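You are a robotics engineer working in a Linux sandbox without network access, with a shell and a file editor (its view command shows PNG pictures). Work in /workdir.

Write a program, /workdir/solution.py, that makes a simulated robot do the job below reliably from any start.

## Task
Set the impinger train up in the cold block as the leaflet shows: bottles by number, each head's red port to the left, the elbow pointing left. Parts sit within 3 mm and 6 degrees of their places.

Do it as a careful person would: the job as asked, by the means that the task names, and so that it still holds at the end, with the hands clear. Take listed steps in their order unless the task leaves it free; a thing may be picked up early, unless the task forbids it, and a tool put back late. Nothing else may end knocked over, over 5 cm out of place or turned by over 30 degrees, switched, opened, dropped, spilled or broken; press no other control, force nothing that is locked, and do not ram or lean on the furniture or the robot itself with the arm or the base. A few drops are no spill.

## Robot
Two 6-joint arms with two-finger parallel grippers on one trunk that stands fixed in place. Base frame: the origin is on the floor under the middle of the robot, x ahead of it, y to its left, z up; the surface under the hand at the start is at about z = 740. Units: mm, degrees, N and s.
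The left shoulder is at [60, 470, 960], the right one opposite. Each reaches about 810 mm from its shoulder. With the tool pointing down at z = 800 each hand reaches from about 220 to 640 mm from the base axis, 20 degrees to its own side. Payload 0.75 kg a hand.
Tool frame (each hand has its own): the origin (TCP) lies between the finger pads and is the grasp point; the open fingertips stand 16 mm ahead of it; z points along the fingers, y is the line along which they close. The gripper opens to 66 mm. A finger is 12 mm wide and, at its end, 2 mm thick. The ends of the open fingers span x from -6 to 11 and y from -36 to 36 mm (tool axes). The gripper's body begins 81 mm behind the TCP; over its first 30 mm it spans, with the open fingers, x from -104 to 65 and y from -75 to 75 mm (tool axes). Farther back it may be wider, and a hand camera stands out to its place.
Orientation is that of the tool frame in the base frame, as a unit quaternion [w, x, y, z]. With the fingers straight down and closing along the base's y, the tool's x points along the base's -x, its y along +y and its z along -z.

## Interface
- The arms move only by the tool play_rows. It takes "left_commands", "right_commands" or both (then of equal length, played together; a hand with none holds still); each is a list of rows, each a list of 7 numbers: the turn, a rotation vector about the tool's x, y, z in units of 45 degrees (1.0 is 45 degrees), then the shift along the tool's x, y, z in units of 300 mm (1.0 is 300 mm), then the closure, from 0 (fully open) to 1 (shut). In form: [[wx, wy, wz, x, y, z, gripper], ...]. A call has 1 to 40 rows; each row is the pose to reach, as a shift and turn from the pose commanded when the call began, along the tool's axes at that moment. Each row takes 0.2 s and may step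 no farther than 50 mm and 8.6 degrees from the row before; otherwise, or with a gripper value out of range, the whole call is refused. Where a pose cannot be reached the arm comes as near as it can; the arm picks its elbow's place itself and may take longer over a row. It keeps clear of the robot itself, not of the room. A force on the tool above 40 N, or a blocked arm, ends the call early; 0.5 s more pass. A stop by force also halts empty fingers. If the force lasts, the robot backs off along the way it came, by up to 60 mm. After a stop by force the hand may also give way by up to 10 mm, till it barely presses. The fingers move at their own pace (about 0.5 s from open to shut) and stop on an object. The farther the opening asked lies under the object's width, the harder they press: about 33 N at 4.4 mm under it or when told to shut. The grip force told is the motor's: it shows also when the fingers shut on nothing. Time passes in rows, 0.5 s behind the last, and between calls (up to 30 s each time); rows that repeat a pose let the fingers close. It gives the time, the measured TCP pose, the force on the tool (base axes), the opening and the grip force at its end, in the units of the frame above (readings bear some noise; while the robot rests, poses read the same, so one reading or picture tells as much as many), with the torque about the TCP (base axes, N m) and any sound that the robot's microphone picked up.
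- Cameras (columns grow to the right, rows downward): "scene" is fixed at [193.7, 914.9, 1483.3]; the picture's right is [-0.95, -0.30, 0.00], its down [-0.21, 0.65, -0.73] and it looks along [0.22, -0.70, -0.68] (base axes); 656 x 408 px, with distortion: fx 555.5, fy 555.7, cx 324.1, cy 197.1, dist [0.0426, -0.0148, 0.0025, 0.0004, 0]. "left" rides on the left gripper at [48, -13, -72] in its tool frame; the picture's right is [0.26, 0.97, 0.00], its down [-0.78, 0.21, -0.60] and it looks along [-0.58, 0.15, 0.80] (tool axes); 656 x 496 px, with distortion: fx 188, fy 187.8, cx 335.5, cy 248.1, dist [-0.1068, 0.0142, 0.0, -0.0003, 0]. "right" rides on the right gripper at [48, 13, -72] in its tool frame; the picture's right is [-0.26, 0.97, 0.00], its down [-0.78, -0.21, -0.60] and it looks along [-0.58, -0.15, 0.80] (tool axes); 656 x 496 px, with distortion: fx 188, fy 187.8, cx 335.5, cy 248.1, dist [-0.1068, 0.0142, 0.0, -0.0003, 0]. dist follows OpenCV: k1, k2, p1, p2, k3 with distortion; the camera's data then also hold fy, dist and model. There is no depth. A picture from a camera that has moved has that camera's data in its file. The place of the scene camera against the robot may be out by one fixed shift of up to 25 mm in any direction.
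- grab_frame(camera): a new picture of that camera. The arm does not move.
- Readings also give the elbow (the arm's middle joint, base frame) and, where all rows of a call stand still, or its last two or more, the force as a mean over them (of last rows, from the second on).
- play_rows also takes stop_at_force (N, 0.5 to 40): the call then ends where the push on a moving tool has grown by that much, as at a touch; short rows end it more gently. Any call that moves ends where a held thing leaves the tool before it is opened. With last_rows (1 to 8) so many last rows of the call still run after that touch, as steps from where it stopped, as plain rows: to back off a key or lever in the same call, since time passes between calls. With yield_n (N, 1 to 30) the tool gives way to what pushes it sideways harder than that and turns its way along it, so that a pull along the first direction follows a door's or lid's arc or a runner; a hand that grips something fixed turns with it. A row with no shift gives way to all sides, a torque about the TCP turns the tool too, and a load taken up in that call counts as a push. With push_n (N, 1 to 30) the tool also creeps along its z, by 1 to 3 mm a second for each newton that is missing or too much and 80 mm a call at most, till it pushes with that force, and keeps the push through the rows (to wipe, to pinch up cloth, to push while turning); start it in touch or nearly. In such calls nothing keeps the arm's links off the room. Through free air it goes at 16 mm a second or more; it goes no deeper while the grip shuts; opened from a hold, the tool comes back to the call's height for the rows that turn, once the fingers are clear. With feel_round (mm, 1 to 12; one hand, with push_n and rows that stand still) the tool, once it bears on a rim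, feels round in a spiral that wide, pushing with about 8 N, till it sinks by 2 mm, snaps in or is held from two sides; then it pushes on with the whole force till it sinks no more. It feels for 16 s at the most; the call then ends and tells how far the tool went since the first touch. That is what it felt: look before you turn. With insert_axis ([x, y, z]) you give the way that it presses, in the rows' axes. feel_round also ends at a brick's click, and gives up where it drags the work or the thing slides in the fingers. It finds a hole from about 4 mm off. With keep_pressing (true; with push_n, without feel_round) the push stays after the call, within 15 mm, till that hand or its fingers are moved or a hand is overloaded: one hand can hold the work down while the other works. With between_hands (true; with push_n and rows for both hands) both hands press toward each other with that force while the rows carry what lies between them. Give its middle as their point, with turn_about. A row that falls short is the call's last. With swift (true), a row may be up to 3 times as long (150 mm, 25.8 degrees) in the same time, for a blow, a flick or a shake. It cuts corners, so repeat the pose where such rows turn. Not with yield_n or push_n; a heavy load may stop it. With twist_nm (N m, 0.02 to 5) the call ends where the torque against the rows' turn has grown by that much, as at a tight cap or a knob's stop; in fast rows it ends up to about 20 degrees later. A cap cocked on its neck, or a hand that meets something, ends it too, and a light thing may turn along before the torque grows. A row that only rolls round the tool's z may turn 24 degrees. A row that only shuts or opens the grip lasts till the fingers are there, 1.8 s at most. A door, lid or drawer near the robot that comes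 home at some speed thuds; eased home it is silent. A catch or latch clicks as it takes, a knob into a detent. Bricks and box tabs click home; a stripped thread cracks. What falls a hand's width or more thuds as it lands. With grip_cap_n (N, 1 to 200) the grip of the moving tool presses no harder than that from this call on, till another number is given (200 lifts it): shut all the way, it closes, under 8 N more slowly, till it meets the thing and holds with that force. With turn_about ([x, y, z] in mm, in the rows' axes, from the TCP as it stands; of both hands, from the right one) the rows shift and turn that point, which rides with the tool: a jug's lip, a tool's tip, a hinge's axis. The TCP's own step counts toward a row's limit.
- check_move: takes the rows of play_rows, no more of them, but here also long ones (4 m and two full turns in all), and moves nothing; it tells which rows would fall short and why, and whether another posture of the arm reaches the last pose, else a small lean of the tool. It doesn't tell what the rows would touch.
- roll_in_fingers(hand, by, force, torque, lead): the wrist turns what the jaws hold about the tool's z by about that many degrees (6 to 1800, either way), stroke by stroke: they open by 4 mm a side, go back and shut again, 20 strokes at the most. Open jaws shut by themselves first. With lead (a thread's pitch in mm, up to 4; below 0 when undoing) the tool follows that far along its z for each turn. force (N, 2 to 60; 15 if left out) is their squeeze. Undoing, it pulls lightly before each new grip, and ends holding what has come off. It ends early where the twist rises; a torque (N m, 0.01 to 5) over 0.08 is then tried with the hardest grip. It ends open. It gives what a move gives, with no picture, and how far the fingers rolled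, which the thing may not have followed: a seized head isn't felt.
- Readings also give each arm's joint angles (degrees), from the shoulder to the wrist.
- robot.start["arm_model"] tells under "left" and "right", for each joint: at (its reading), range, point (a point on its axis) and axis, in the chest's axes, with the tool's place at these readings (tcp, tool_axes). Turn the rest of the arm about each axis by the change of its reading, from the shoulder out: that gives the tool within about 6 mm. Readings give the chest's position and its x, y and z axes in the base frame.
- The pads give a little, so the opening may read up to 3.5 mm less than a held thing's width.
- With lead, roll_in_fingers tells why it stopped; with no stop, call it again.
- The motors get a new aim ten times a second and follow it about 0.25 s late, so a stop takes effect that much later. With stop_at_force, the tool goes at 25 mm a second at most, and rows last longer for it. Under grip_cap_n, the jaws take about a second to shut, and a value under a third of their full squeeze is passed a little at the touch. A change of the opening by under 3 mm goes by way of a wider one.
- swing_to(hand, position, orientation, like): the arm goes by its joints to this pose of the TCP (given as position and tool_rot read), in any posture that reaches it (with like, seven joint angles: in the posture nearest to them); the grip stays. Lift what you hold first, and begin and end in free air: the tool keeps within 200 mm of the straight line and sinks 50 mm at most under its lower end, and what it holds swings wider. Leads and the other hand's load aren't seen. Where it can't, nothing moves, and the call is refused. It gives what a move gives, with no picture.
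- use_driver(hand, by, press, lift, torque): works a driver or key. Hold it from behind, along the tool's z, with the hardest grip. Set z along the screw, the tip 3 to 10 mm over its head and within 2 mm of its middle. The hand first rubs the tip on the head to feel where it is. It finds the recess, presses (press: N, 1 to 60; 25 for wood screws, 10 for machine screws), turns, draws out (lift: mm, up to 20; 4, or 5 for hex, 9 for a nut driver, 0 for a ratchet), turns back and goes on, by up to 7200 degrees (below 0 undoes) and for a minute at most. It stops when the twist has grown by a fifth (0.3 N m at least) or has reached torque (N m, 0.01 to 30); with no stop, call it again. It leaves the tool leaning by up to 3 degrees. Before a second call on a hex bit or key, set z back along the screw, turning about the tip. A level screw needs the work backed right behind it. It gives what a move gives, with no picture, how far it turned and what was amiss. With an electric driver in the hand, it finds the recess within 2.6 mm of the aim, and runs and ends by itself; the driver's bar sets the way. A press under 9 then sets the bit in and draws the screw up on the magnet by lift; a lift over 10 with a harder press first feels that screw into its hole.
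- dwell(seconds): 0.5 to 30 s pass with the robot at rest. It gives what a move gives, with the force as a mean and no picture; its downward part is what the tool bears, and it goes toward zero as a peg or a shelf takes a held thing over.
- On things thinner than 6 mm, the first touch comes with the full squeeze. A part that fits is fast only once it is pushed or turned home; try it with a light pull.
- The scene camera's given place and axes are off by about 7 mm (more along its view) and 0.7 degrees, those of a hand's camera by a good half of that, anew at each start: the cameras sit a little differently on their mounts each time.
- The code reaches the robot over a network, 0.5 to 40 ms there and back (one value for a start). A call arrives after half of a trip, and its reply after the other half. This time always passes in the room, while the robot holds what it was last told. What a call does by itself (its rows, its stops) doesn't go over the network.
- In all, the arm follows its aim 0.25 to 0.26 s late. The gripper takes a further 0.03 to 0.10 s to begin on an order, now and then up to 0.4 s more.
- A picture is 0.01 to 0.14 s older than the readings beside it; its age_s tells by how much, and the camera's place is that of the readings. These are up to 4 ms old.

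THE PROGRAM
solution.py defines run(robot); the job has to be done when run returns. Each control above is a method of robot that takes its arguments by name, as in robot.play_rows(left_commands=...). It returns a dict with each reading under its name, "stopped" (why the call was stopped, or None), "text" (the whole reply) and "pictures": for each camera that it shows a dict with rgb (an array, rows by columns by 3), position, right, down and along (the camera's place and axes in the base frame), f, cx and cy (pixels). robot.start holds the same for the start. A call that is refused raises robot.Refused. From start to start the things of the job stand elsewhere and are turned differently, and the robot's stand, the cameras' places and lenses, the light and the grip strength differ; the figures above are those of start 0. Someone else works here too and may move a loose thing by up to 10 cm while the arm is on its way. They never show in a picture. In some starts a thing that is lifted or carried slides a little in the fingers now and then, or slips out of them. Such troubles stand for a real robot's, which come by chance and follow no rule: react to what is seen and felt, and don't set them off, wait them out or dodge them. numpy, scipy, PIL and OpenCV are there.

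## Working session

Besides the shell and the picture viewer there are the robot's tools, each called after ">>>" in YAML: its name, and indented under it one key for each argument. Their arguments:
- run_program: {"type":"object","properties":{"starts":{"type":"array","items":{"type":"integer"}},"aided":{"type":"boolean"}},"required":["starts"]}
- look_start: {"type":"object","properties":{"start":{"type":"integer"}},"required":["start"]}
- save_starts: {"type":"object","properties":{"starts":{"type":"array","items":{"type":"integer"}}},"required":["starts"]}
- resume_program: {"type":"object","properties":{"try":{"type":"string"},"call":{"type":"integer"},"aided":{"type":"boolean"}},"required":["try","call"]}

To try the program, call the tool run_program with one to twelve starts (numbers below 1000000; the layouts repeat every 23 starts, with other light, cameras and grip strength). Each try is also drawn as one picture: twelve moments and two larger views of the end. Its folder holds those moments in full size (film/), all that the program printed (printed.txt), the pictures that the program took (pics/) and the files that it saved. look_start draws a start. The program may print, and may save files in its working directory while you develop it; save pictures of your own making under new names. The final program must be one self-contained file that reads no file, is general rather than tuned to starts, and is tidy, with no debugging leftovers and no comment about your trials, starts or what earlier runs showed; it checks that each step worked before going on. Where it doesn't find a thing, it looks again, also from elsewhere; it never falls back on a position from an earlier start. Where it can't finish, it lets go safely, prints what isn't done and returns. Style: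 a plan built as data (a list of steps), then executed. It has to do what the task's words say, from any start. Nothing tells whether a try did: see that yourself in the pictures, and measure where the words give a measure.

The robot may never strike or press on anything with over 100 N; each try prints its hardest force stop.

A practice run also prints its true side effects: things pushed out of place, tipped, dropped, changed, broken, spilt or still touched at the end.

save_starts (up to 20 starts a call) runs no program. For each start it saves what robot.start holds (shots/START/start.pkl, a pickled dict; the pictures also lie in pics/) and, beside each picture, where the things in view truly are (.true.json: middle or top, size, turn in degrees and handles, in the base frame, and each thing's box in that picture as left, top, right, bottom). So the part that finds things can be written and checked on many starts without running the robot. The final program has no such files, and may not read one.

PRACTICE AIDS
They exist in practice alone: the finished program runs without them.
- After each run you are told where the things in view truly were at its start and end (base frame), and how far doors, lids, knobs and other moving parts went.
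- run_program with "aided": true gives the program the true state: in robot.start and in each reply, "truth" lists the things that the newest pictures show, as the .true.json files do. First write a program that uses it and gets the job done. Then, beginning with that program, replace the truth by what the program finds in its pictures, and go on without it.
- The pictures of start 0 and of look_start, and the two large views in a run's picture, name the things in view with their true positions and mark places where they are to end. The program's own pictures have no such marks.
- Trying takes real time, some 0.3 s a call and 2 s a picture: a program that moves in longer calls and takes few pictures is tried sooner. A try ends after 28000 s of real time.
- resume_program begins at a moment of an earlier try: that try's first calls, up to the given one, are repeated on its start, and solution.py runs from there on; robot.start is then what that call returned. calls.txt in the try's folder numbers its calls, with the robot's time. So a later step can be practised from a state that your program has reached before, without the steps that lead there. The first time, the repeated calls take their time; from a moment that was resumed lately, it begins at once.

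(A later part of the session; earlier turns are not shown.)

```bash
cd /workdir && cat src/s8_eyes.py src/s90_room.py
```

```text
# ---------------------------------------------------------------- looking

SLIDING, NUDGING = variances(0.25, 0.5), variances(0.04, 0.02)     # how far things may go between two looks


class Eyes:
    """Takes pictures with the hand cameras and keeps the belief in line with them."""

    def __init__(self, arms, belief):
        self.arms, self.belief = arms, belief
        self.suspects = []
        self.grey = dict.fromkeys(HANDS, np.full(3, 120.0, np.float32))

    def bodies(self, without=None):
        return [(t.kind.shape, self.belief.place(t)) for t in self.belief.things if t is not without]

    def of_kind(self, kind):
        return [thing for thing in self.belief.things if thing.kind is kind]

    def shoot(self, hand):
        view = View(self.arms.picture(hand), self.belief.camera(hand))
        view.hand, view.opening, view.grey = hand, self.arms.width[hand], self.grey[hand]
        view.readings = dict(self.belief.reading)
        view.balance()
        self.grey[hand] = view.grey
        self._aim(view)
        return view

    def _aim(self, view):
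        """Gives a view the camera's and the hands' places as now believed."""
        other = OTHER[view.hand]
        view.pose = self.belief.camera(view.hand)
        view.robot_parts = [(finger_looks(view.opening), self.belief.tool(view.hand))] + self.arms.bodies(other)

    def _revisit(self, views, visit):
        """Goes through earlier views as if the arms stood where they were taken."""
        now = dict(self.belief.reading)
        for view in views:
            for hand in HANDS:
                self.belief.arm_moved(hand, view.readings[hand])
            self._aim(view)
            visit(view)
        for hand in HANDS:
            self.belief.arm_moved(hand, now[hand])

    def see_fingers(self, view):
        """Finds how the camera sits on its hand from where it sees the fingertips."""
        fingers = Thing(Kind("fingers", finger_looks(view.opening), (), ()), np.eye(4))
        fingers.holder, view.robot_parts = view.hand, []
        spread = self.belief.spread(fingers, view.hand)
        fit = fit_shape([view], fingers.kind.shape, self.belief.place(fingers), spread + variances(0.3, 0.1), [])
        if fit and fit.support > 0.8:
            self.belief.see(fingers, view.hand, fit, variances(0.8, 1.0))
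        self._aim(view)

    def fit(self, view, thing, spread):
        """The thing's outline fitted near where it is believed to be, or None if it is out of sight."""
        shape, pose = thing.kind.shape, self.belief.place(thing)
        reach = norm(moved(pose, shape.middle) - view.eye)
        if reach > 260 + 2 * shape.size or not view.project(moved(pose, marks(shape)[0]))[1].any():
            return None
        others = self.bodies(thing)
        if np.trace(spread[:3, :3]) ** 0.5 + np.trace(spread[3:, 3:]) ** 0.5 * RAD * shape.size < reach / 25:
            return fit_shape([view], shape, pose, spread, others)
        best = None
        for seed, scale in enumerate((1, 2, 4)):
            start = climb([view], shape, pose, scale * spread, 5 + seed, 120, seed)[1]
            fit = fit_shape([view], shape, start, spread / 4, others)
            best = fit if best is None or (fit and fit.support > best.support) else best
            if best is None or best.support > 0.8:
                break
        return best

    def track(self, view, thing, astray=None):
        """Fits a thing where it is believed to be or, failing that, up to astray (mm, degrees) from there.

        True if it is there, False if not, None if the view doesn't tell.
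        """
        middle = thing.kind.shape.middle
        spread = 1.5 * self.belief.spread(thing, view.hand) + about(thing.pose, middle, 0.3, 0.2)
        fit = self.fit(view, thing, spread)
        if astray and fit and fit.support < 0.88:
            wide = about(thing.pose, middle, *astray)
            other = self.fit(view, thing, spread + wide)
            if other and other.support > max(0.7, fit.support + 0.1) and other.count > fit.count:
                self.belief.loosen(thing, wide)
                fit = other
        self.last_fit = fit
        if fit is None or fit.expected < 25 or abs(fit.support - 0.53) < 0.12:
            return None
        if fit.support > 0.53:
            self._take_in(view, thing, fit)
        thing.doubts = 0 if fit.support > 0.53 else thing.doubts + 1
        return thing.doubts == 0

    def look(self, hand, watched=()):
        """Takes a picture and tracks all that it shows, the watched things with more care. Returns the verdicts."""
        view, verdicts = self.shoot(hand), {}
        for thing in sorted(self.belief.things, key=lambda t: (t.holder != hand, -t.kind.shape.size)):
            self.belief.loosen(thing, SLIDING if thing.holder else NUDGING)
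            verdicts[thing] = self.track(view, thing, (5, 10) if thing.holder or thing in watched else None)
        return verdicts

    def _take_in(self, view, thing, fit):
        shape = thing.kind.shape
        sight = np.r_[shape.middle - moved(inverse(fit.pose), view.eye), 0, 0, 0]
        floor = about(fit.pose, shape.middle, 0.1 + norm(sight) / 1200, (6 + norm(sight) / 20) / shape.size)
        self.belief.see(thing, view.hand, fit, floor + np.outer(sight, sight) * 0.006 ** 2)
        self._aim(view)

    def find(self, views, kind):
        """Adds the things of a kind that the belief lacks and that the views show beyond the known ones."""
        known, found, things = self.bodies(), [], []
        for colour in kind.keys:
            for seed in seeds(views, kind, colour):
                clear = clearest(views, seed, 4, colour)
                taken = any(kind.shape.distance(moved(inverse(f.pose), seed[None])) < 8 for _, f in found if f.support > 0.7)
                result = identify(clear, kind, colour, seed, known) if clear and not taken else None
                if result and result[1].support > 0.55 and result[1].expected > 40:
                    found.append(result)
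                elif result:
                    self.suspects.append((result[0], kind, seed))
            if sum(fit.support > 0.7 for _, fit in found) >= self.lacking(kind):
                break
        for _, fit in sorted(found, key=lambda f: -f[0]):
            points = moved(fit.pose, marks(kind.shape)[0])
            inside = [(shape.distance(moved(inverse(pose), points)) < (1 if shape is kind.shape else -2)).mean()
                      for shape, pose in self.bodies()]
            if self.lacking(kind) and max(inside, default=0) < 0.15:
                things.append(Thing(kind, fit.pose))
                self.belief.add(things[-1], about(fit.pose, kind.shape.middle, 3, min(6, 200 / kind.shape.size)))
        return things

    def lacking(self, kind):
        return kind.count - len(self.of_kind(kind))

    def find_block(self, views):
        """Finds the block roughly in all views, then calibrates the arms on it view by view."""
        belief = self.belief
        self._revisit([v for hand in HANDS for v in [v for v in views if v.hand == hand][:3]], self.see_fingers)
        self._revisit(views, lambda view: None)
        rough = [found for seed in seeds(views, BLOCK, BLUE)
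                 for found in rough_poses(clearest(views, seed, 8) or views, BLOCK, BLUE, seed, 1, (0.1, 0.1, 10))]
        loose, fits = variances((25, 25, 0.2), (0.03, 0.03, 6)), []
        for _, pose, _ in sorted(rough, key=lambda c: -c[0])[:4]:
            block = Thing(BLOCK, self._flat(pose))
            for view in clearest(views, pose[:3, 3], 3):
                self._revisit([view], lambda v: fits.append((self.fit(v, block, loose + belief.spread(block, v.hand)), v)))
        fits = [(fit, view) for fit, view in fits if fit and fit.support > 0.85 and fit.count > 100]
        if not fits:
            return None
        fit, first = max(fits, key=lambda f: f[0].count * f[0].support ** 4)
        block = Thing(BLOCK, self._flat(fit.pose))
        belief.add(block, loose)
        self._revisit([first], lambda view: self._take_in(view, block, fit))
        ranked = sorted((view for view in views if view is not first), key=lambda view: -shown(view, BLOCK.shape, block.pose))
        self.verdicts = []
        self._revisit(ranked, lambda view: self.verdicts.append(self.track(view, block)))
        return block

    @staticmethod
    def _flat(pose):
        return shift(*pose[:2, 3], TABLE) @ spin(2, np.degrees(np.arctan2(pose[1, 0], pose[0, 0])))

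    def find_all(self, views, wanted=(RACK, BOARD, *PARTS)):
        """Looks for all that the belief lacks; the larger things calibrate the arms for the smaller."""
        self.suspects = []
        for group in ([RACK, BOARD, ICE_PACK] + BOTTLES, [DRYER, ELBOW, BRIDGE], [HEAD]):
            kinds, things, rest = [kind for kind in group if kind in wanted and self.lacking(kind)], [], []
            if kinds:
                self._revisit(views, lambda view: rest.append(view.without(self.bodies())))
            for kind in kinds:
                things += self.find(rest, kind) if kind.holds else self.find_plate(views, kind)
            if things:
                self._revisit(views, lambda view: [self.track(view, thing) for thing in things])

    def find_plate(self, views, kind):
        pose = plate_pose(views, kind)
        if pose is None:
            return []
        thing = Thing(kind, pose)
        self.belief.add(thing, variances((4, 4, 0.6), (0.1, 0.1, 1.5)))
        return [thing]


# ---------------------------------------------------------------- room to move

FINE, COARSE, FAR = 3.0, 8.0, 25.0


class Room:
    """Obstacles as points on their skins. Gaps to them count up to FAR."""

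    def __init__(self, bodies):
        self.points = {spacing: np.vstack([np.zeros((0, 3))] + [
            moved(pose, shape.skin(spacing if shape.size < 120 or spacing == COARSE else 5.0)[0])
            for shape, pose in bodies]) for spacing in (FINE, COARSE)}

    def gap(self, shape, poses, spacing=FINE):
        """The least distance from the shape to the obstacles, for each of its poses."""
        points, gaps = self.points[spacing], np.full(len(poses), FAR)
        if len(poses):
            centres = moved(poses, shape.middle[None])[:, 0]
            reach, half = shape.size + FAR, shape.high - shape.middle + FAR
            points = points[((points > centres.min(0) - reach) & (points < centres.max(0) + reach)).all(1)]
            for i, pose in enumerate(inverse(poses)):
                local = moved(pose, points)
                beyond = np.abs(local - shape.middle) > half
                near = local[~(beyond[:, 0] | beyond[:, 1] | beyond[:, 2])]
                if len(near):
                    gaps[i] = min(FAR, shape.distance(near).min())
        return gaps

    def finger_gaps(self, tools, opening):
        fingers = finger_bulk(round(opening))
        return np.minimum(self.gap(fingers, tools), over_table(fingers, tools) + 4)

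    def arm_gaps(self, hand, postures, tools, opening):
        """The fingers' gaps and those of the rest of the arm, the table included."""
        rest = [self.gap(PALM[hand], tools, COARSE), over_table(PALM[hand], tools),
                self.gap(FOREARM, link_frames(hand, postures)[2], COARSE)]
        return self.finger_gaps(tools, opening), np.min(rest, 0)


def over_table(shape, poses):
    points = shape.skin(COARSE)[0] if shape.rods else np.vstack([corners for corners, _ in shape.hulls])
    return (poses[:, 2, :3] @ points.T).min(1) + poses[:, 2, 3] - TABLE


def strain(postures):
    """The cost of coming near the joints' limits."""
    room = joint_room(postures)
    return np.where(room < 1, np.inf, 3 * np.maximum(1 - room / 18, 0) ** 2)


def tightness(gaps, scale):
    """The cost of a gap to an obstacle."""
    return np.where(gaps < -4, np.inf, 4 * np.exp(-np.maximum(gaps, -4) / scale))


# ---------------------------------------------------------------- grasps

SQUEEZE = 1.1                  # how far closed fingers may seem to reach into what they hold
WIDE, NARROW = 14.0, 7.0       # by how much the fingers open beyond the width of what they take


@dataclass(eq=False)
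class Grasp:
    pose: np.ndarray           # of the tool in the thing's frame
    hold: Hold
    spare: float = WIDE

    @property
    def opening(self):
        return min(self.hold.width + self.spare, OPENING)


class Grasps:
    """All ways in which a hand can hold a kind of thing."""

    def __init__(self, kind):
        self.all, skin = [], Room([(kind.shape, np.eye(4))])
        for hold in kind.holds:
            frame = shift(*hold.point)
            frame[:3, :3] = frame_along(hold.axis)
            closings = spin(2, np.arange(0, 360, 15)) if hold.round else spin(0, (90, -90))
            poses = (frame @ closings)[:, None] @ spin(1, np.arange(0, 360, 15)) @ shift(-PAD_X, 0, -hold.depth)
            poses = poses.reshape(-1, 4, 4)
            poses = poses[skin.gap(finger_bulk(round(hold.width)), poses) > -SQUEEZE]
            poses = poses[skin.gap(finger_bulk(round(hold.width + NARROW)), poses @ shift(z=-12)) > 1.5]
            poses = poses[np.minimum(*(skin.gap(PALM[hand], poses, COARSE) for hand in HANDS)) > 3]
            self.all += [Grasp(pose, hold) for pose in poses]
        self.poses = np.array([grasp.pose for grasp in self.all])
        self.widths = np.array([grasp.hold.width for grasp in self.all])
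        self.flaws = np.array([grasp.hold.flaw for grasp in self.all])
        tree = KDTree(self.poses.reshape(-1, 16))
        matches = [tree.query((spin(2, turn) @ self.poses).reshape(-1, 16)) for turn in kind.turns]
        self.twins = np.array([np.where(miss < 0.01, twin, np.arange(len(twin))) for miss, twin in matches])


def askew(holds, poses, spread, rng, plumb):
    """Tool poses at holds, turned at random from the given ones.

    Returns them, what they become as the closing fingers square the thing, and their costs.
    A thing turns most readily about the plumb line, if that is given.
    """
    points, axes, depths, rounds = map(np.array, zip(*((h.point, h.axis, h.depth, h.round) for h in holds)))
    slips = np.c_[rng.uniform(-3, 3, len(holds)), 0 * depths, rng.uniform(0, 1, len(holds)) ** 2 * (12 - depths)]
    turned = poses @ poses_of(np.c_[0 * slips, rng.normal(0, spread, slips.shape)])
    turned[:, :3, 3] = 0
    closing = turned[:, :3, 1]
    along_axis = (closing * axes).sum(1, keepdims=True) * axes
    square = unit(np.where(rounds[:, None], closing - along_axis, along_axis))
    skews = unit(np.cross(closing, square)) * angle_between(closing, square)[:, None]
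    swivel = np.abs(skews @ plumb)
    tilt = np.sqrt(np.maximum((skews ** 2).sum(1) - swivel ** 2, 0))
    turned = turned @ shifts(-slips - np.c_[0 * depths + PAD_X, 0 * depths, depths])
    costs = np.where((swivel < 45) & (tilt < 20), swivel / 15 + (tilt / 9) ** 2 + norm(slips, axis=1) / 8, np.inf)
    return shifts(points) @ turned, shifts(points) @ poses_of(np.c_[0 * skews, skews]) @ turned, costs


def clear_of(itself, grasp, reach):
    """Whether a hand comes at a grasp without touching the thing, and then has it between the pads alone."""
    coming = reach @ shifts(np.outer((0, -12), Z))
    return (itself.gap(finger_bulk(round(grasp.opening)), coming).min() > 1.5
            and itself.gap(finger_bulk(round(grasp.hold.width)), grasp.pose[None])[0] > -SQUEEZE
            and min(itself.gap(PALM[hand], reach[None], COARSE)[0] for hand in HANDS) > 3)


# Balls (x, y, z, radius) that roughly fill a finger, with y counted from its pad, and the rest of a hand.
FINGER_BALLS = np.array([(3, 2, 11, 4), (3, 4, 0, 7), (2, 7, -14, 10), (1, 10, -30, 14), (1, 14, -52, 19)], float)
PALM_BALLS = np.array([(0, -55, -86, 24), (0, 0, -86, 24), (0, 55, -86, 24), (48, 0, -82, 21), (-50, 0, -107, 30),
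                       (-97, 0, -107, 30), (-10, 0, -140, 38)], float)


def hand_balls(grasps):
    """Centres, in the thing's frame, and radii of the balls that fill the hand in each grasp."""
    finger = FINGER_BALLS + np.array([(0, (g.hold.width + NARROW) / 2, 0, 0) for g in grasps])[:, None]
    balls = np.concatenate([finger, finger * (1, -1, 1, 1), np.tile(PALM_BALLS, (len(grasps), 1, 1))], 1)
    return moved(np.array([g.pose for g in grasps]), balls[..., :3]).astype(np.float32), balls[0, :, 3].astype(np.float32)


def rough_gaps(givers, takers):
    """About how far apart two hands are on one thing, for every pair of their grasps."""
    (first, radii), (second, _) = hand_balls(givers), hand_balls(takers)
    gaps = np.full((len(givers), len(takers)), FAR, np.float32)
    for i, j in itertools.product(range(len(radii)), repeat=2):
        square = (first[:, i] ** 2).sum(1)[:, None] + (second[:, j] ** 2).sum(1) - 2 * first[:, i] @ second[:, j].T
        gaps = np.minimum(gaps, np.sqrt(np.abs(square)) - radii[i] - radii[j])
    return gaps


@functools.lru_cache(maxsize=None)
def grasps_of(kind):
    return grasps_of(BOTTLES[0]) if kind in BOTTLES[1:] else Grasps(kind)


def offers(hand):
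    """Tool poses in which a hand may hold a thing out to the other one."""
    places = (330, 0, 1000), (310, 90, 1010), (400, 0, 1060), (310, -90, 1010)
    poses = np.array([own_side(hand, *place, heading, pitch, roll) for place in places for heading in (-45, -70, -95)
                      for pitch in (15, 40, 65, 90) for roll in range(0, 360, 30)])
    return poses[joint_room(posture(hand, poses)) > 12]


OFFERS = {hand: offers(hand) for hand in HANDS}
```

```bash
cd /workdir && cat src/s91_planner.py src/s92_plan.py
```

```text
# ---------------------------------------------------------------- planning

STAND_OFF = 65.0               # from how far back a hand comes at a thing
HANDOVER_COST = 3.0
EASY = 3.0                     # the cost up to which a pick needs no further thought
HUB = (320, 330, 1100, -15, 30)
JOINT_REACH = np.array([10, 10, 8, 3, 4, 2.0])     # mm by which a degree of each joint may move the hand
SIGHT_LINE = Shape([upright(-200, -45, 6, PLAIN)])


@dataclass(eq=False)
class Leg:
    """One hand's part in carrying a thing."""
    thing: Thing
    hand: str
    grasp: Grasp
    reach: np.ndarray = None       # the tool in the thing's frame before the fingers close and square it
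    way_out: np.ndarray = None     # shifts that lift the thing clear, if this hand picks it up
    offer: np.ndarray = None       # the other tool's pose, if this hand takes it over


def along(stations, step):
    """Points at most step apart on the polyline through the stations."""
    return np.vstack([stations[:1]] + [np.linspace(a, b, int(norm(b - a) / step) + 2)[1:]
                                       for a, b in zip(stations, stations[1:])])


def alike(grasp, other):
    gap = twist_of(inverse(grasp.pose) @ other.pose)
    return norm(gap[:3]) < 12 and norm(gap[3:]) < 25


def some_best(costs, count):
    """Indices of low costs, a little shuffled so that they are not all alike."""
    order = np.argsort(costs + np.random.default_rng(0).exponential(1.0, len(costs)))[:count]
    return order[np.isfinite(costs[order])]


class Routes:
    """The ways of one thing from one hand to its seat, through up to two handovers.

    Costs are rough at first; those on the cheapest way are checked one by one till it is all checked.
    """

    def __init__(self, picks, to_seat, check_pick, pick_cost):
        legs, costs, finish = zip(*picks)
        costs, finish = np.array(costs, float), np.array(finish)
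        chosen = np.union1d(some_best(costs + finish, 60), some_best(costs, 160))
        self.thing, self.hand, self.to_seat, self.check_pick = legs[0].thing, legs[0].hand, to_seat, check_pick
        self.picks, self.bare = [legs[i] for i in chosen], costs[chosen]
        self.grasps, self.finish = [[leg.grasp for leg in self.picks]], [finish[chosen]]
        self.links, self.checked = [self.bare[None] + pick_cost], {}
        self._choose()

    def _choose(self):
        """Finds the cheapest way by the costs as they stand; one handover more counts as a hope."""
        reach, origins, ways = np.zeros(1), [], []
        for links, finish in zip(self.links, self.finish):
            total = reach[:, None] + links
            reach = total.min(0)
            origins.append(total.argmin(0))
            way = [(reach + finish).argmin()]
            for origin in origins[::-1]:
                way.insert(0, origin[way[0]])
            ways.append(((reach + finish).min(), way))
        if len(self.links) < 3:
            later = min(self.to_seat[self._hand(k)].min() + HANDOVER_COST * (k + 1 - len(self.links))
                        for k in range(len(self.links), 3))
            ways.append((reach.min() + later + 1, None))
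        self.cost, self.way = min(ways, key=lambda w: w[0])

    def _hand(self, stage):
        return OTHER[self.hand] if stage % 2 else self.hand

    def _add_handover(self):
        stage, grasps = len(self.links), grasps_of(self.thing.kind)
        finish = self.to_seat[self._hand(stage)]
        chosen = np.union1d(some_best(finish, 250), some_best(0 * grasps.flaws, 250 if stage == 1 else 0))
        takers = [grasps.all[i] for i in chosen]
        facing = angle_between(np.array([g.pose[:3, 2] for g in self.grasps[-1]])[:, None], grasps.poses[chosen, :3, 2])
        cramp = tightness(rough_gaps(self.grasps[-1], takers) - 3, 5)
        self.links.append(np.where(facing > 45, HANDOVER_COST + 1 + cramp + np.abs(facing - 120) / 100, np.inf))
        self.grasps.append(takers)
        self.finish.append(finish[chosen])

    def check(self, check_handover):
        """Returns the cheapest way's legs if all of it is checked; else checks one more piece of it."""
        legs = []
        if self.way is None:
            self._add_handover()
        for stage, (i, j) in enumerate(zip(self.way, self.way[1:])) if self.way else ():
            if (stage, i, j) not in self.checked:
                leg = self.picks[j] if stage == 0 else Leg(self.thing, self._hand(stage), self.grasps[stage][j], self.grasps[stage][j].pose)
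                cost = check_handover(legs[-1], leg) if stage else self.bare[j] + self.check_pick(leg)
                if stage and cost > self.links[stage][i, j]:
                    self.links[stage][i] += 0.1
                    self.links[stage][:, j] += 0.1
                self.links[stage][i, j], self.checked[stage, i, j] = cost, leg
                break
            legs.append(self.checked[stage, i, j])
        if self.way and len(legs) == len(self.way) - 1:
            return legs
        self._choose()
        return None


class Planner:
    """Chooses grasps, handovers and paths by reach, room and view."""

    def __init__(self, arms, belief):
        self.arms, self.belief = arms, belief

    def room(self, without=(), arm=None):
        """The resting things but for some; also an arm and what it holds, if one is named."""
        things = [t for t in self.belief.things if t not in without and t.holder in (None, arm)]
        return Room([(t.kind.shape, self.belief.place(t)) for t in things] + (self.arms.bodies(arm) if arm else []))

    def _costs(self, hand, tools, widths, room, lift):
        """The costs of gripping or letting go at tool poses, and by how much to open there."""
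        postures = self.belief.posture(hand, tools)
        costs = strain(postures) + 0.8 * (tools[:, 2, 0] + 0.3) ** 2 + 0.5 * (tools[:, 2, 2] + 1)
        for poses in (tools @ shift(z=-STAND_OFF), shift(z=lift) @ tools):
            costs += 0.5 * strain(self.belief.posture(hand, poses))
        costs[(over_table(PALM[hand], tools) < 0) | (over_table(finger_bulk(20), tools) < -5)] = np.inf
        spares = np.full(len(tools), WIDE)
        for width in set(widths):
            some = np.flatnonzero((widths == width) & np.isfinite(costs))
            fingers, rest = room.arm_gaps(hand, postures[some], tools[some], width + WIDE)
            cramp = tightness(fingers, 3)
            tight = np.flatnonzero((fingers < 4) & (fingers > -8) & (rest > -4))
            narrow = 0.8 + tightness(room.finger_gaps(tools[some[tight]], width + NARROW), 3)
            spares[some[tight[narrow < cramp[tight]]]] = NARROW
            cramp[tight] = np.minimum(cramp[tight], narrow)
            costs[some] += cramp + tightness(rest, 7)
        return costs, spares

    def placing(self, hand, grasp, kind, seats, room):
        """The cheapest of some seats for a thing in this grasp: its cost, its index and the opening."""
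        widths = np.full(len(seats), grasp.hold.width)
        costs, spares = self._costs(hand, seats @ grasp.pose, widths, room, kind.way_in[0][1])
        best = costs.argmin()
        return costs[best] + grasp.hold.flaw, best, min(grasp.hold.width + spares[best], OPENING)

    def _ways_out(self, thing, room):
        """Ways to lift a thing clear of its neighbours, with their costs, the best first."""
        pose, shape = thing.pose, thing.kind.shape
        ways = [[(0, 0, height)] for height in (55, 115)]
        ways += [[5 * Z, reach * spin(2, heading)[:3, 0] + 5 * Z, reach * spin(2, heading)[:3, 0] + height * Z]
                 for reach in (25, 55, 90) for heading in range(0, 360, 30) for height in (55, 115)]
        if pose[2, 2] > 0.95 and pose[2, 3] > TABLE + 40:
            return [(0, np.array([x * pose[:3, 0] + z * Z for x, z in thing.kind.way_in[::-1]]))]
        rated = []
        for way in ways:
            stations = np.array([0 * Z] + way)
            gaps = room.gap(shape, shifts(along(stations, 7)) @ pose)
            cost = max(0, min(gaps[0], 1) - gaps.min() - 1) + 0.5 * tightness(gaps[-1], 7)
            rated.append((cost + norm(np.diff(stations, axis=0), axis=1).sum() / 150, stations[1:]))
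            if len(rated) == 2 and min(cost for cost, _ in rated) < 1.2:
                break
        return sorted(rated, key=lambda r: r[0])[:6]

    def _pick_up(self, leg, ways, room):
        """Checks the way in to a grasp and gives the leg its way out. Returns what they cost."""
        hand, thing, hold = leg.hand, leg.thing, leg.grasp.hold
        tool = thing.pose @ leg.reach
        before, after = room.gap(thing.kind.shape, np.array([thing.pose, tool @ inverse(leg.grasp.pose)]))
        if after < min(before - 1.5, 2):
            return np.inf

        def cost_of(tools, opening):
            postures = self.belief.posture(hand, tools)
            if joint_room(postures).min() < 0:
                return np.inf
            gaps = np.minimum(*room.arm_gaps(hand, postures, tools, opening))
            return max(0, min(gaps[0], 4) - gaps.min() - 0.5)

        costs = [cost + cost_of(shifts(along(np.vstack([0 * Z, way]), 15)) @ tool, hold.width) for cost, way in ways]
        leg.way_out = ways[int(np.argmin(costs))][1]
        return min(costs) + cost_of(tool @ shifts(np.outer(np.linspace(0, -STAND_OFF, 6), Z)), leg.grasp.opening)

    def picks(self, thing, hand, room):
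        """The ways on the grid of grasps for a hand to grip a resting thing: legs, costs, and places on the grid."""
        grasps = grasps_of(thing.kind)
        costs, spares = self._costs(hand, thing.pose @ grasps.poses, grasps.widths, room, 55)
        return [(Leg(thing, hand, Grasp(grasps.poses[i], grasps.all[i].hold, spares[i]), grasps.poses[i]), costs[i], i)
                for i in np.flatnonzero(np.isfinite(costs))]

    def odd_picks(self, thing, hand, room):
        """Legs and costs off the grid, for a thing that is hard to get at; the fingers may close askew on it."""
        grasps, rng, found = grasps_of(thing.kind), np.random.default_rng(0), []
        itself = Room([(thing.kind.shape, np.eye(4))])
        loose = over_table(thing.kind.shape, thing.pose[None])[0] < 5 and (thing.kind is ICE_PACK or thing.pose[2, 2] < 0.5)
        parents = [(grasp.hold, grasp.pose) for grasp in grasps.all] * (12000 // len(grasps.all))
        for spread in (15, 8, 5, 3):
            holds, poses = zip(*parents)
            reaches, squared, costs = askew(holds, np.array(poses), spread, rng, thing.pose[2, :3] * loose)
            costs += strain(self.belief.posture(hand, thing.pose @ reaches))
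            some = some_best(np.where(over_table(PALM[hand], thing.pose @ reaches) > 0, costs, np.inf), 500)
            skews = angle_between(reaches[some, :3, 1], squared[some, :3, 1])
            widths = np.minimum([holds[i].width for i in some] + 6 * np.round(skews / 8), OPENING - NARROW)
            prices, spares = self._costs(hand, thing.pose @ reaches[some], widths, room, 55)
            for k in np.argsort(prices + costs[some])[:60]:
                i = some[k]
                grasp = Grasp(squared[i], holds[i], widths[k] + spares[k] - holds[i].width)
                if np.isfinite(prices[k]) and clear_of(itself, grasp, reaches[i]):
                    found.append((Leg(thing, hand, grasp, reaches[i]), prices[k] + costs[i] + 0.5))
            found = sorted(found, key=lambda f: f[1])[:40]
            parents = [(leg.grasp.hold, leg.reach) for leg, _ in found[:20]] * 15
            if not parents:
                break
        return found

    def _handover(self, giver, leg, room):
        """Checks that a leg's hand can take a thing over, and gives the leg its offer. Returns what that costs."""
        given, taken = giver.grasp, leg.grasp
        other = Room([(finger_bulk(round(given.hold.width + spare)), given.pose) for spare in (0, WIDE)]
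                     + [(PALM[giver.hand], given.pose)])
        fingers = min(other.gap(finger_bulk(round(taken.hold.width + spare)), taken.pose @ shifts(np.outer((0, -15), Z))).min()
                      for spare in (0, WIDE))
        palm = other.gap(PALM[leg.hand], taken.pose[None], COARSE)[0]
        if min(fingers, palm) < 2:
            return np.inf
        cost, leg.offer = self._offer(giver, taken, room)
        return HANDOVER_COST + cost + tightness(fingers, 4) + tightness(palm, 9)

    def _offer(self, leg, grasp, room):
        """The best pose in which to hold a thing out for the other hand's grasp, and its cost."""
        giver, taker = leg.hand, OTHER[leg.hand]
        parts = OFFERS[giver] @ inverse(leg.grasp.pose)
        tools = {giver: OFFERS[giver], taker: parts @ grasp.pose}
        postures = {hand: self.belief.posture(hand, tools[hand]) for hand in HANDS}
        costs = strain(self.belief.posture(taker, tools[taker] @ shift(z=-STAND_OFF)))
        for hand in HANDS:
            costs += strain(postures[hand]) + np.nan_to_num(np.abs(postures[hand][:, [3, 5]]).sum(1)) / 500
            costs += 0.5 * np.maximum(tools[hand][:, 2, 2] + 0.2, 0) + np.maximum(tools[hand][:, 1, 2] * SIDE[hand], 0)
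        for i in np.argsort(costs)[:8]:
            if not np.isfinite(costs[i]):
                break
            elbows = {hand: link_frames(hand, postures[hand][i])[2] for hand in HANDS}
            gaps = [room.gap(leg.thing.kind.shape, parts[i:i + 1], COARSE)]
            for hand in HANDS:
                gaps += room.arm_gaps(hand, postures[hand][i:i + 1], tools[hand][i:i + 1], OPENING)
                other = Room([(FOREARM, elbows[OTHER[hand]])])
                gaps += [other.gap(PALM[hand], tools[hand][i:i + 1], COARSE), other.gap(FOREARM, elbows[hand][None], COARSE)]
            if np.min(gaps) >= FAR:
                return costs[i], tools[giver][i]
        return np.inf, None

    def route(self, things, seat, held=None):
        """The cheapest legs that bring one of the things, or that of the held leg, to a seat."""
        kind, grasps = things[0].kind, grasps_of(things[0].kind)
        room, seats, routes = self.room(things if len(things) == 1 else ()), seat @ spin(2, kind.turns), []
        to_seat = {hand: (self._costs(hand, seat @ grasps.poses, grasps.widths, room, kind.way_in[0][1])[0]
                          + grasps.flaws)[grasps.twins].min(0) for hand in HANDS}
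        if held:
            first = held, 0, self.placing(held.hand, held.grasp, kind, seats, room)[0]
            routes.append(Routes([first], to_seat, lambda leg: 0, 0))
        for thing in () if held else things:
            around = self.room([thing])
            ways = self._ways_out(thing, around)
            check = functools.partial(self._pick_up, ways=ways, room=around)
            picks = {hand: [(leg, cost, to_seat[hand][i]) for leg, cost, i in self.picks(thing, hand, around)] for hand in HANDS}
            if min([cost for hand in HANDS for _, cost, _ in picks[hand]], default=np.inf) > EASY:
                for hand in HANDS:
                    picks[hand] += [(leg, cost, self.placing(hand, leg.grasp, kind, seats, room)[0])
                                    for leg, cost in self.odd_picks(thing, hand, around)]
            routes += [Routes(picks[hand], to_seat, check, ways[0][0] + 0.2) for hand in HANDS if picks[hand]]
        for _ in range(300 if routes else 0):
            best = min(routes, key=lambda r: r.cost)
            if not np.isfinite(best.cost):
                break
            self.cost = best.cost
            legs = best.check(functools.partial(self._handover, room=room))
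            if legs:
                return legs
        raise Trouble(f"found no way to bring the {kind.name} to its place")

    def path(self, hand, goal):
        """Postures that take an arm and its load to a posture, clear of the things and the other arm."""
        start, room = self.belief.reading[hand], self.room(arm=OTHER[hand])
        load = [t for t in self.belief.things if t.holder == hand]
        lifted, hub = np.array([0, -1, 0, 0, 0, 0]), self.belief.posture(hand, own_side(hand, *HUB))
        options = [[goal]] + [[start + a * lifted, goal + b * lifted, goal]
                              for a, b in ((6, 6), (0, 12), (12, 0), (13, 13), (6, 22), (22, 6), (22, 22), (32, 32))]
        options += [[start + a * lifted, hub, goal + a * lifted, goal] for a in (0, 10, 25)]
        best = None
        for option in options:
            postures = along(np.array([start] + option) * JOINT_REACH, 25) / JOINT_REACH
            tools = self.belief.tool(hand, postures)
            gaps = [*room.arm_gaps(hand, postures, tools, self.arms.width[hand])]
            gaps += [np.minimum(room.gap(t.kind.shape, tools @ t.pose, COARSE), over_table(t.kind.shape, tools @ t.pose))
                     for t in load]
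            gaps = np.min(gaps, 0)
            ends = [gaps[k] - 2 + 0.25 * norm(tools[:, :3, 3] - tools[k, :3, 3], axis=1) for k in (0, -1)]
            lack = (np.minimum(22, np.minimum(*ends)) - gaps).max()
            if best is None or lack < best[0]:
                best = lack, gaps.min(), option
            if lack <= 0:
                break
        if best[0] > 8 and best[1] < 6:
            raise Trouble(f"found no clear path for the {hand} arm")
        return best[2]

    def viewpoints(self, point, count, hands=HANDS, avoid=()):
        """(hand, posture) from which the cameras see a point closely, from directions well apart."""
        looks = np.array([spin(2, heading) @ spin(1, -pitch) @ POINTING_DOWN @ spin(2, roll)
                          for heading in range(0, 360, 30) for pitch in (10, 25, 40) for roll in range(0, 360, 60)])
        room, options = self.room(), []
        for hand, distance in itertools.product(hands, (200, 260)):
            tools = shift(*point) @ looks @ shift(-58, 13 * SIDE[hand], 72 - distance)
            postures = self.belief.posture(hand, tools)
            costs = strain(postures) + distance / 100 + np.nan_to_num(np.abs(postures[:, [3, 5]]).sum(1)) / 300
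            options += [(costs[i], hand, postures[i], tools[i]) for i in np.flatnonzero(np.isfinite(costs))]
        chosen, sights = [], list(avoid)
        while options and len(chosen) < count:
            crowding = [sum(3 * np.exp(-angle_between(tool[:3, 2], s) / 20) for s in sights) for *_, tool in options]
            _, hand, q, tool = options.pop(int(np.argmin([o[0] + c for o, c in zip(options, crowding)])))
            hidden = room.gap(SIGHT_LINE, shift(*(point - tool[:3, 3])) @ tool[None], COARSE)[0] < 0
            if not hidden and np.min(room.arm_gaps(hand, q[None], tool[None], OPENING)) > 20:
                chosen.append((hand, q))
                sights.append(tool[:3, 2])
        return sorted(chosen, key=lambda c: c[0])


# ---------------------------------------------------------------- the plan

@dataclass(eq=False)
class Step:
    """A part goes onto its anchors, each a point on the block or on the part of an earlier step."""
    title: str
    kind: Kind
    anchors: list
    thing: Thing = None


def build_plan():
    red_port, blue_port = (-PORT_X, 0, CAP_HEIGHT), (PORT_X, 0, CAP_HEIGHT)
    packs = [Step(f"ice pack into slot {i + 1}", ICE_PACK, [(None, (*slot, BLOCK_FLOOR))]) for i, slot in enumerate(SLOTS)]
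    bottles = [Step(f"bottle {i + 1} into well {i + 1}", kind, [(None, (*well, BLOCK_FLOOR))])
               for i, (kind, well) in enumerate(zip(BOTTLES, WELLS))]
    heads = [Step(f"head onto bottle {i + 1}", HEAD, [(below, (0, 0, BOTTLE_HEIGHT))]) for i, below in enumerate(bottles)]
    bridges = [Step(f"bridge from head {i + 1} to head {i + 2}", BRIDGE, [(heads[i], blue_port), (heads[i + 1], red_port)])
               for i in range(3)]
    return packs + bottles + heads + bridges + [Step("elbow onto head 1", ELBOW, [(heads[0], red_port)]),
                                                Step("drying tube onto head 4", DRYER, [(heads[3], blue_port)])]


def seat_of(step, block):
    """The pose that a step's part is to have: on its anchors, in line with them or with the block."""
    points = np.array([moved((below.thing if below else block).pose, np.array(point)) for below, point in step.anchors])
    line = points[-1] - points[0] if len(points) > 1 else block.pose[:3, 0]
    return shift(*points.mean(0)) @ spin(2, np.degrees(np.arctan2(line[1], line[0])))
```

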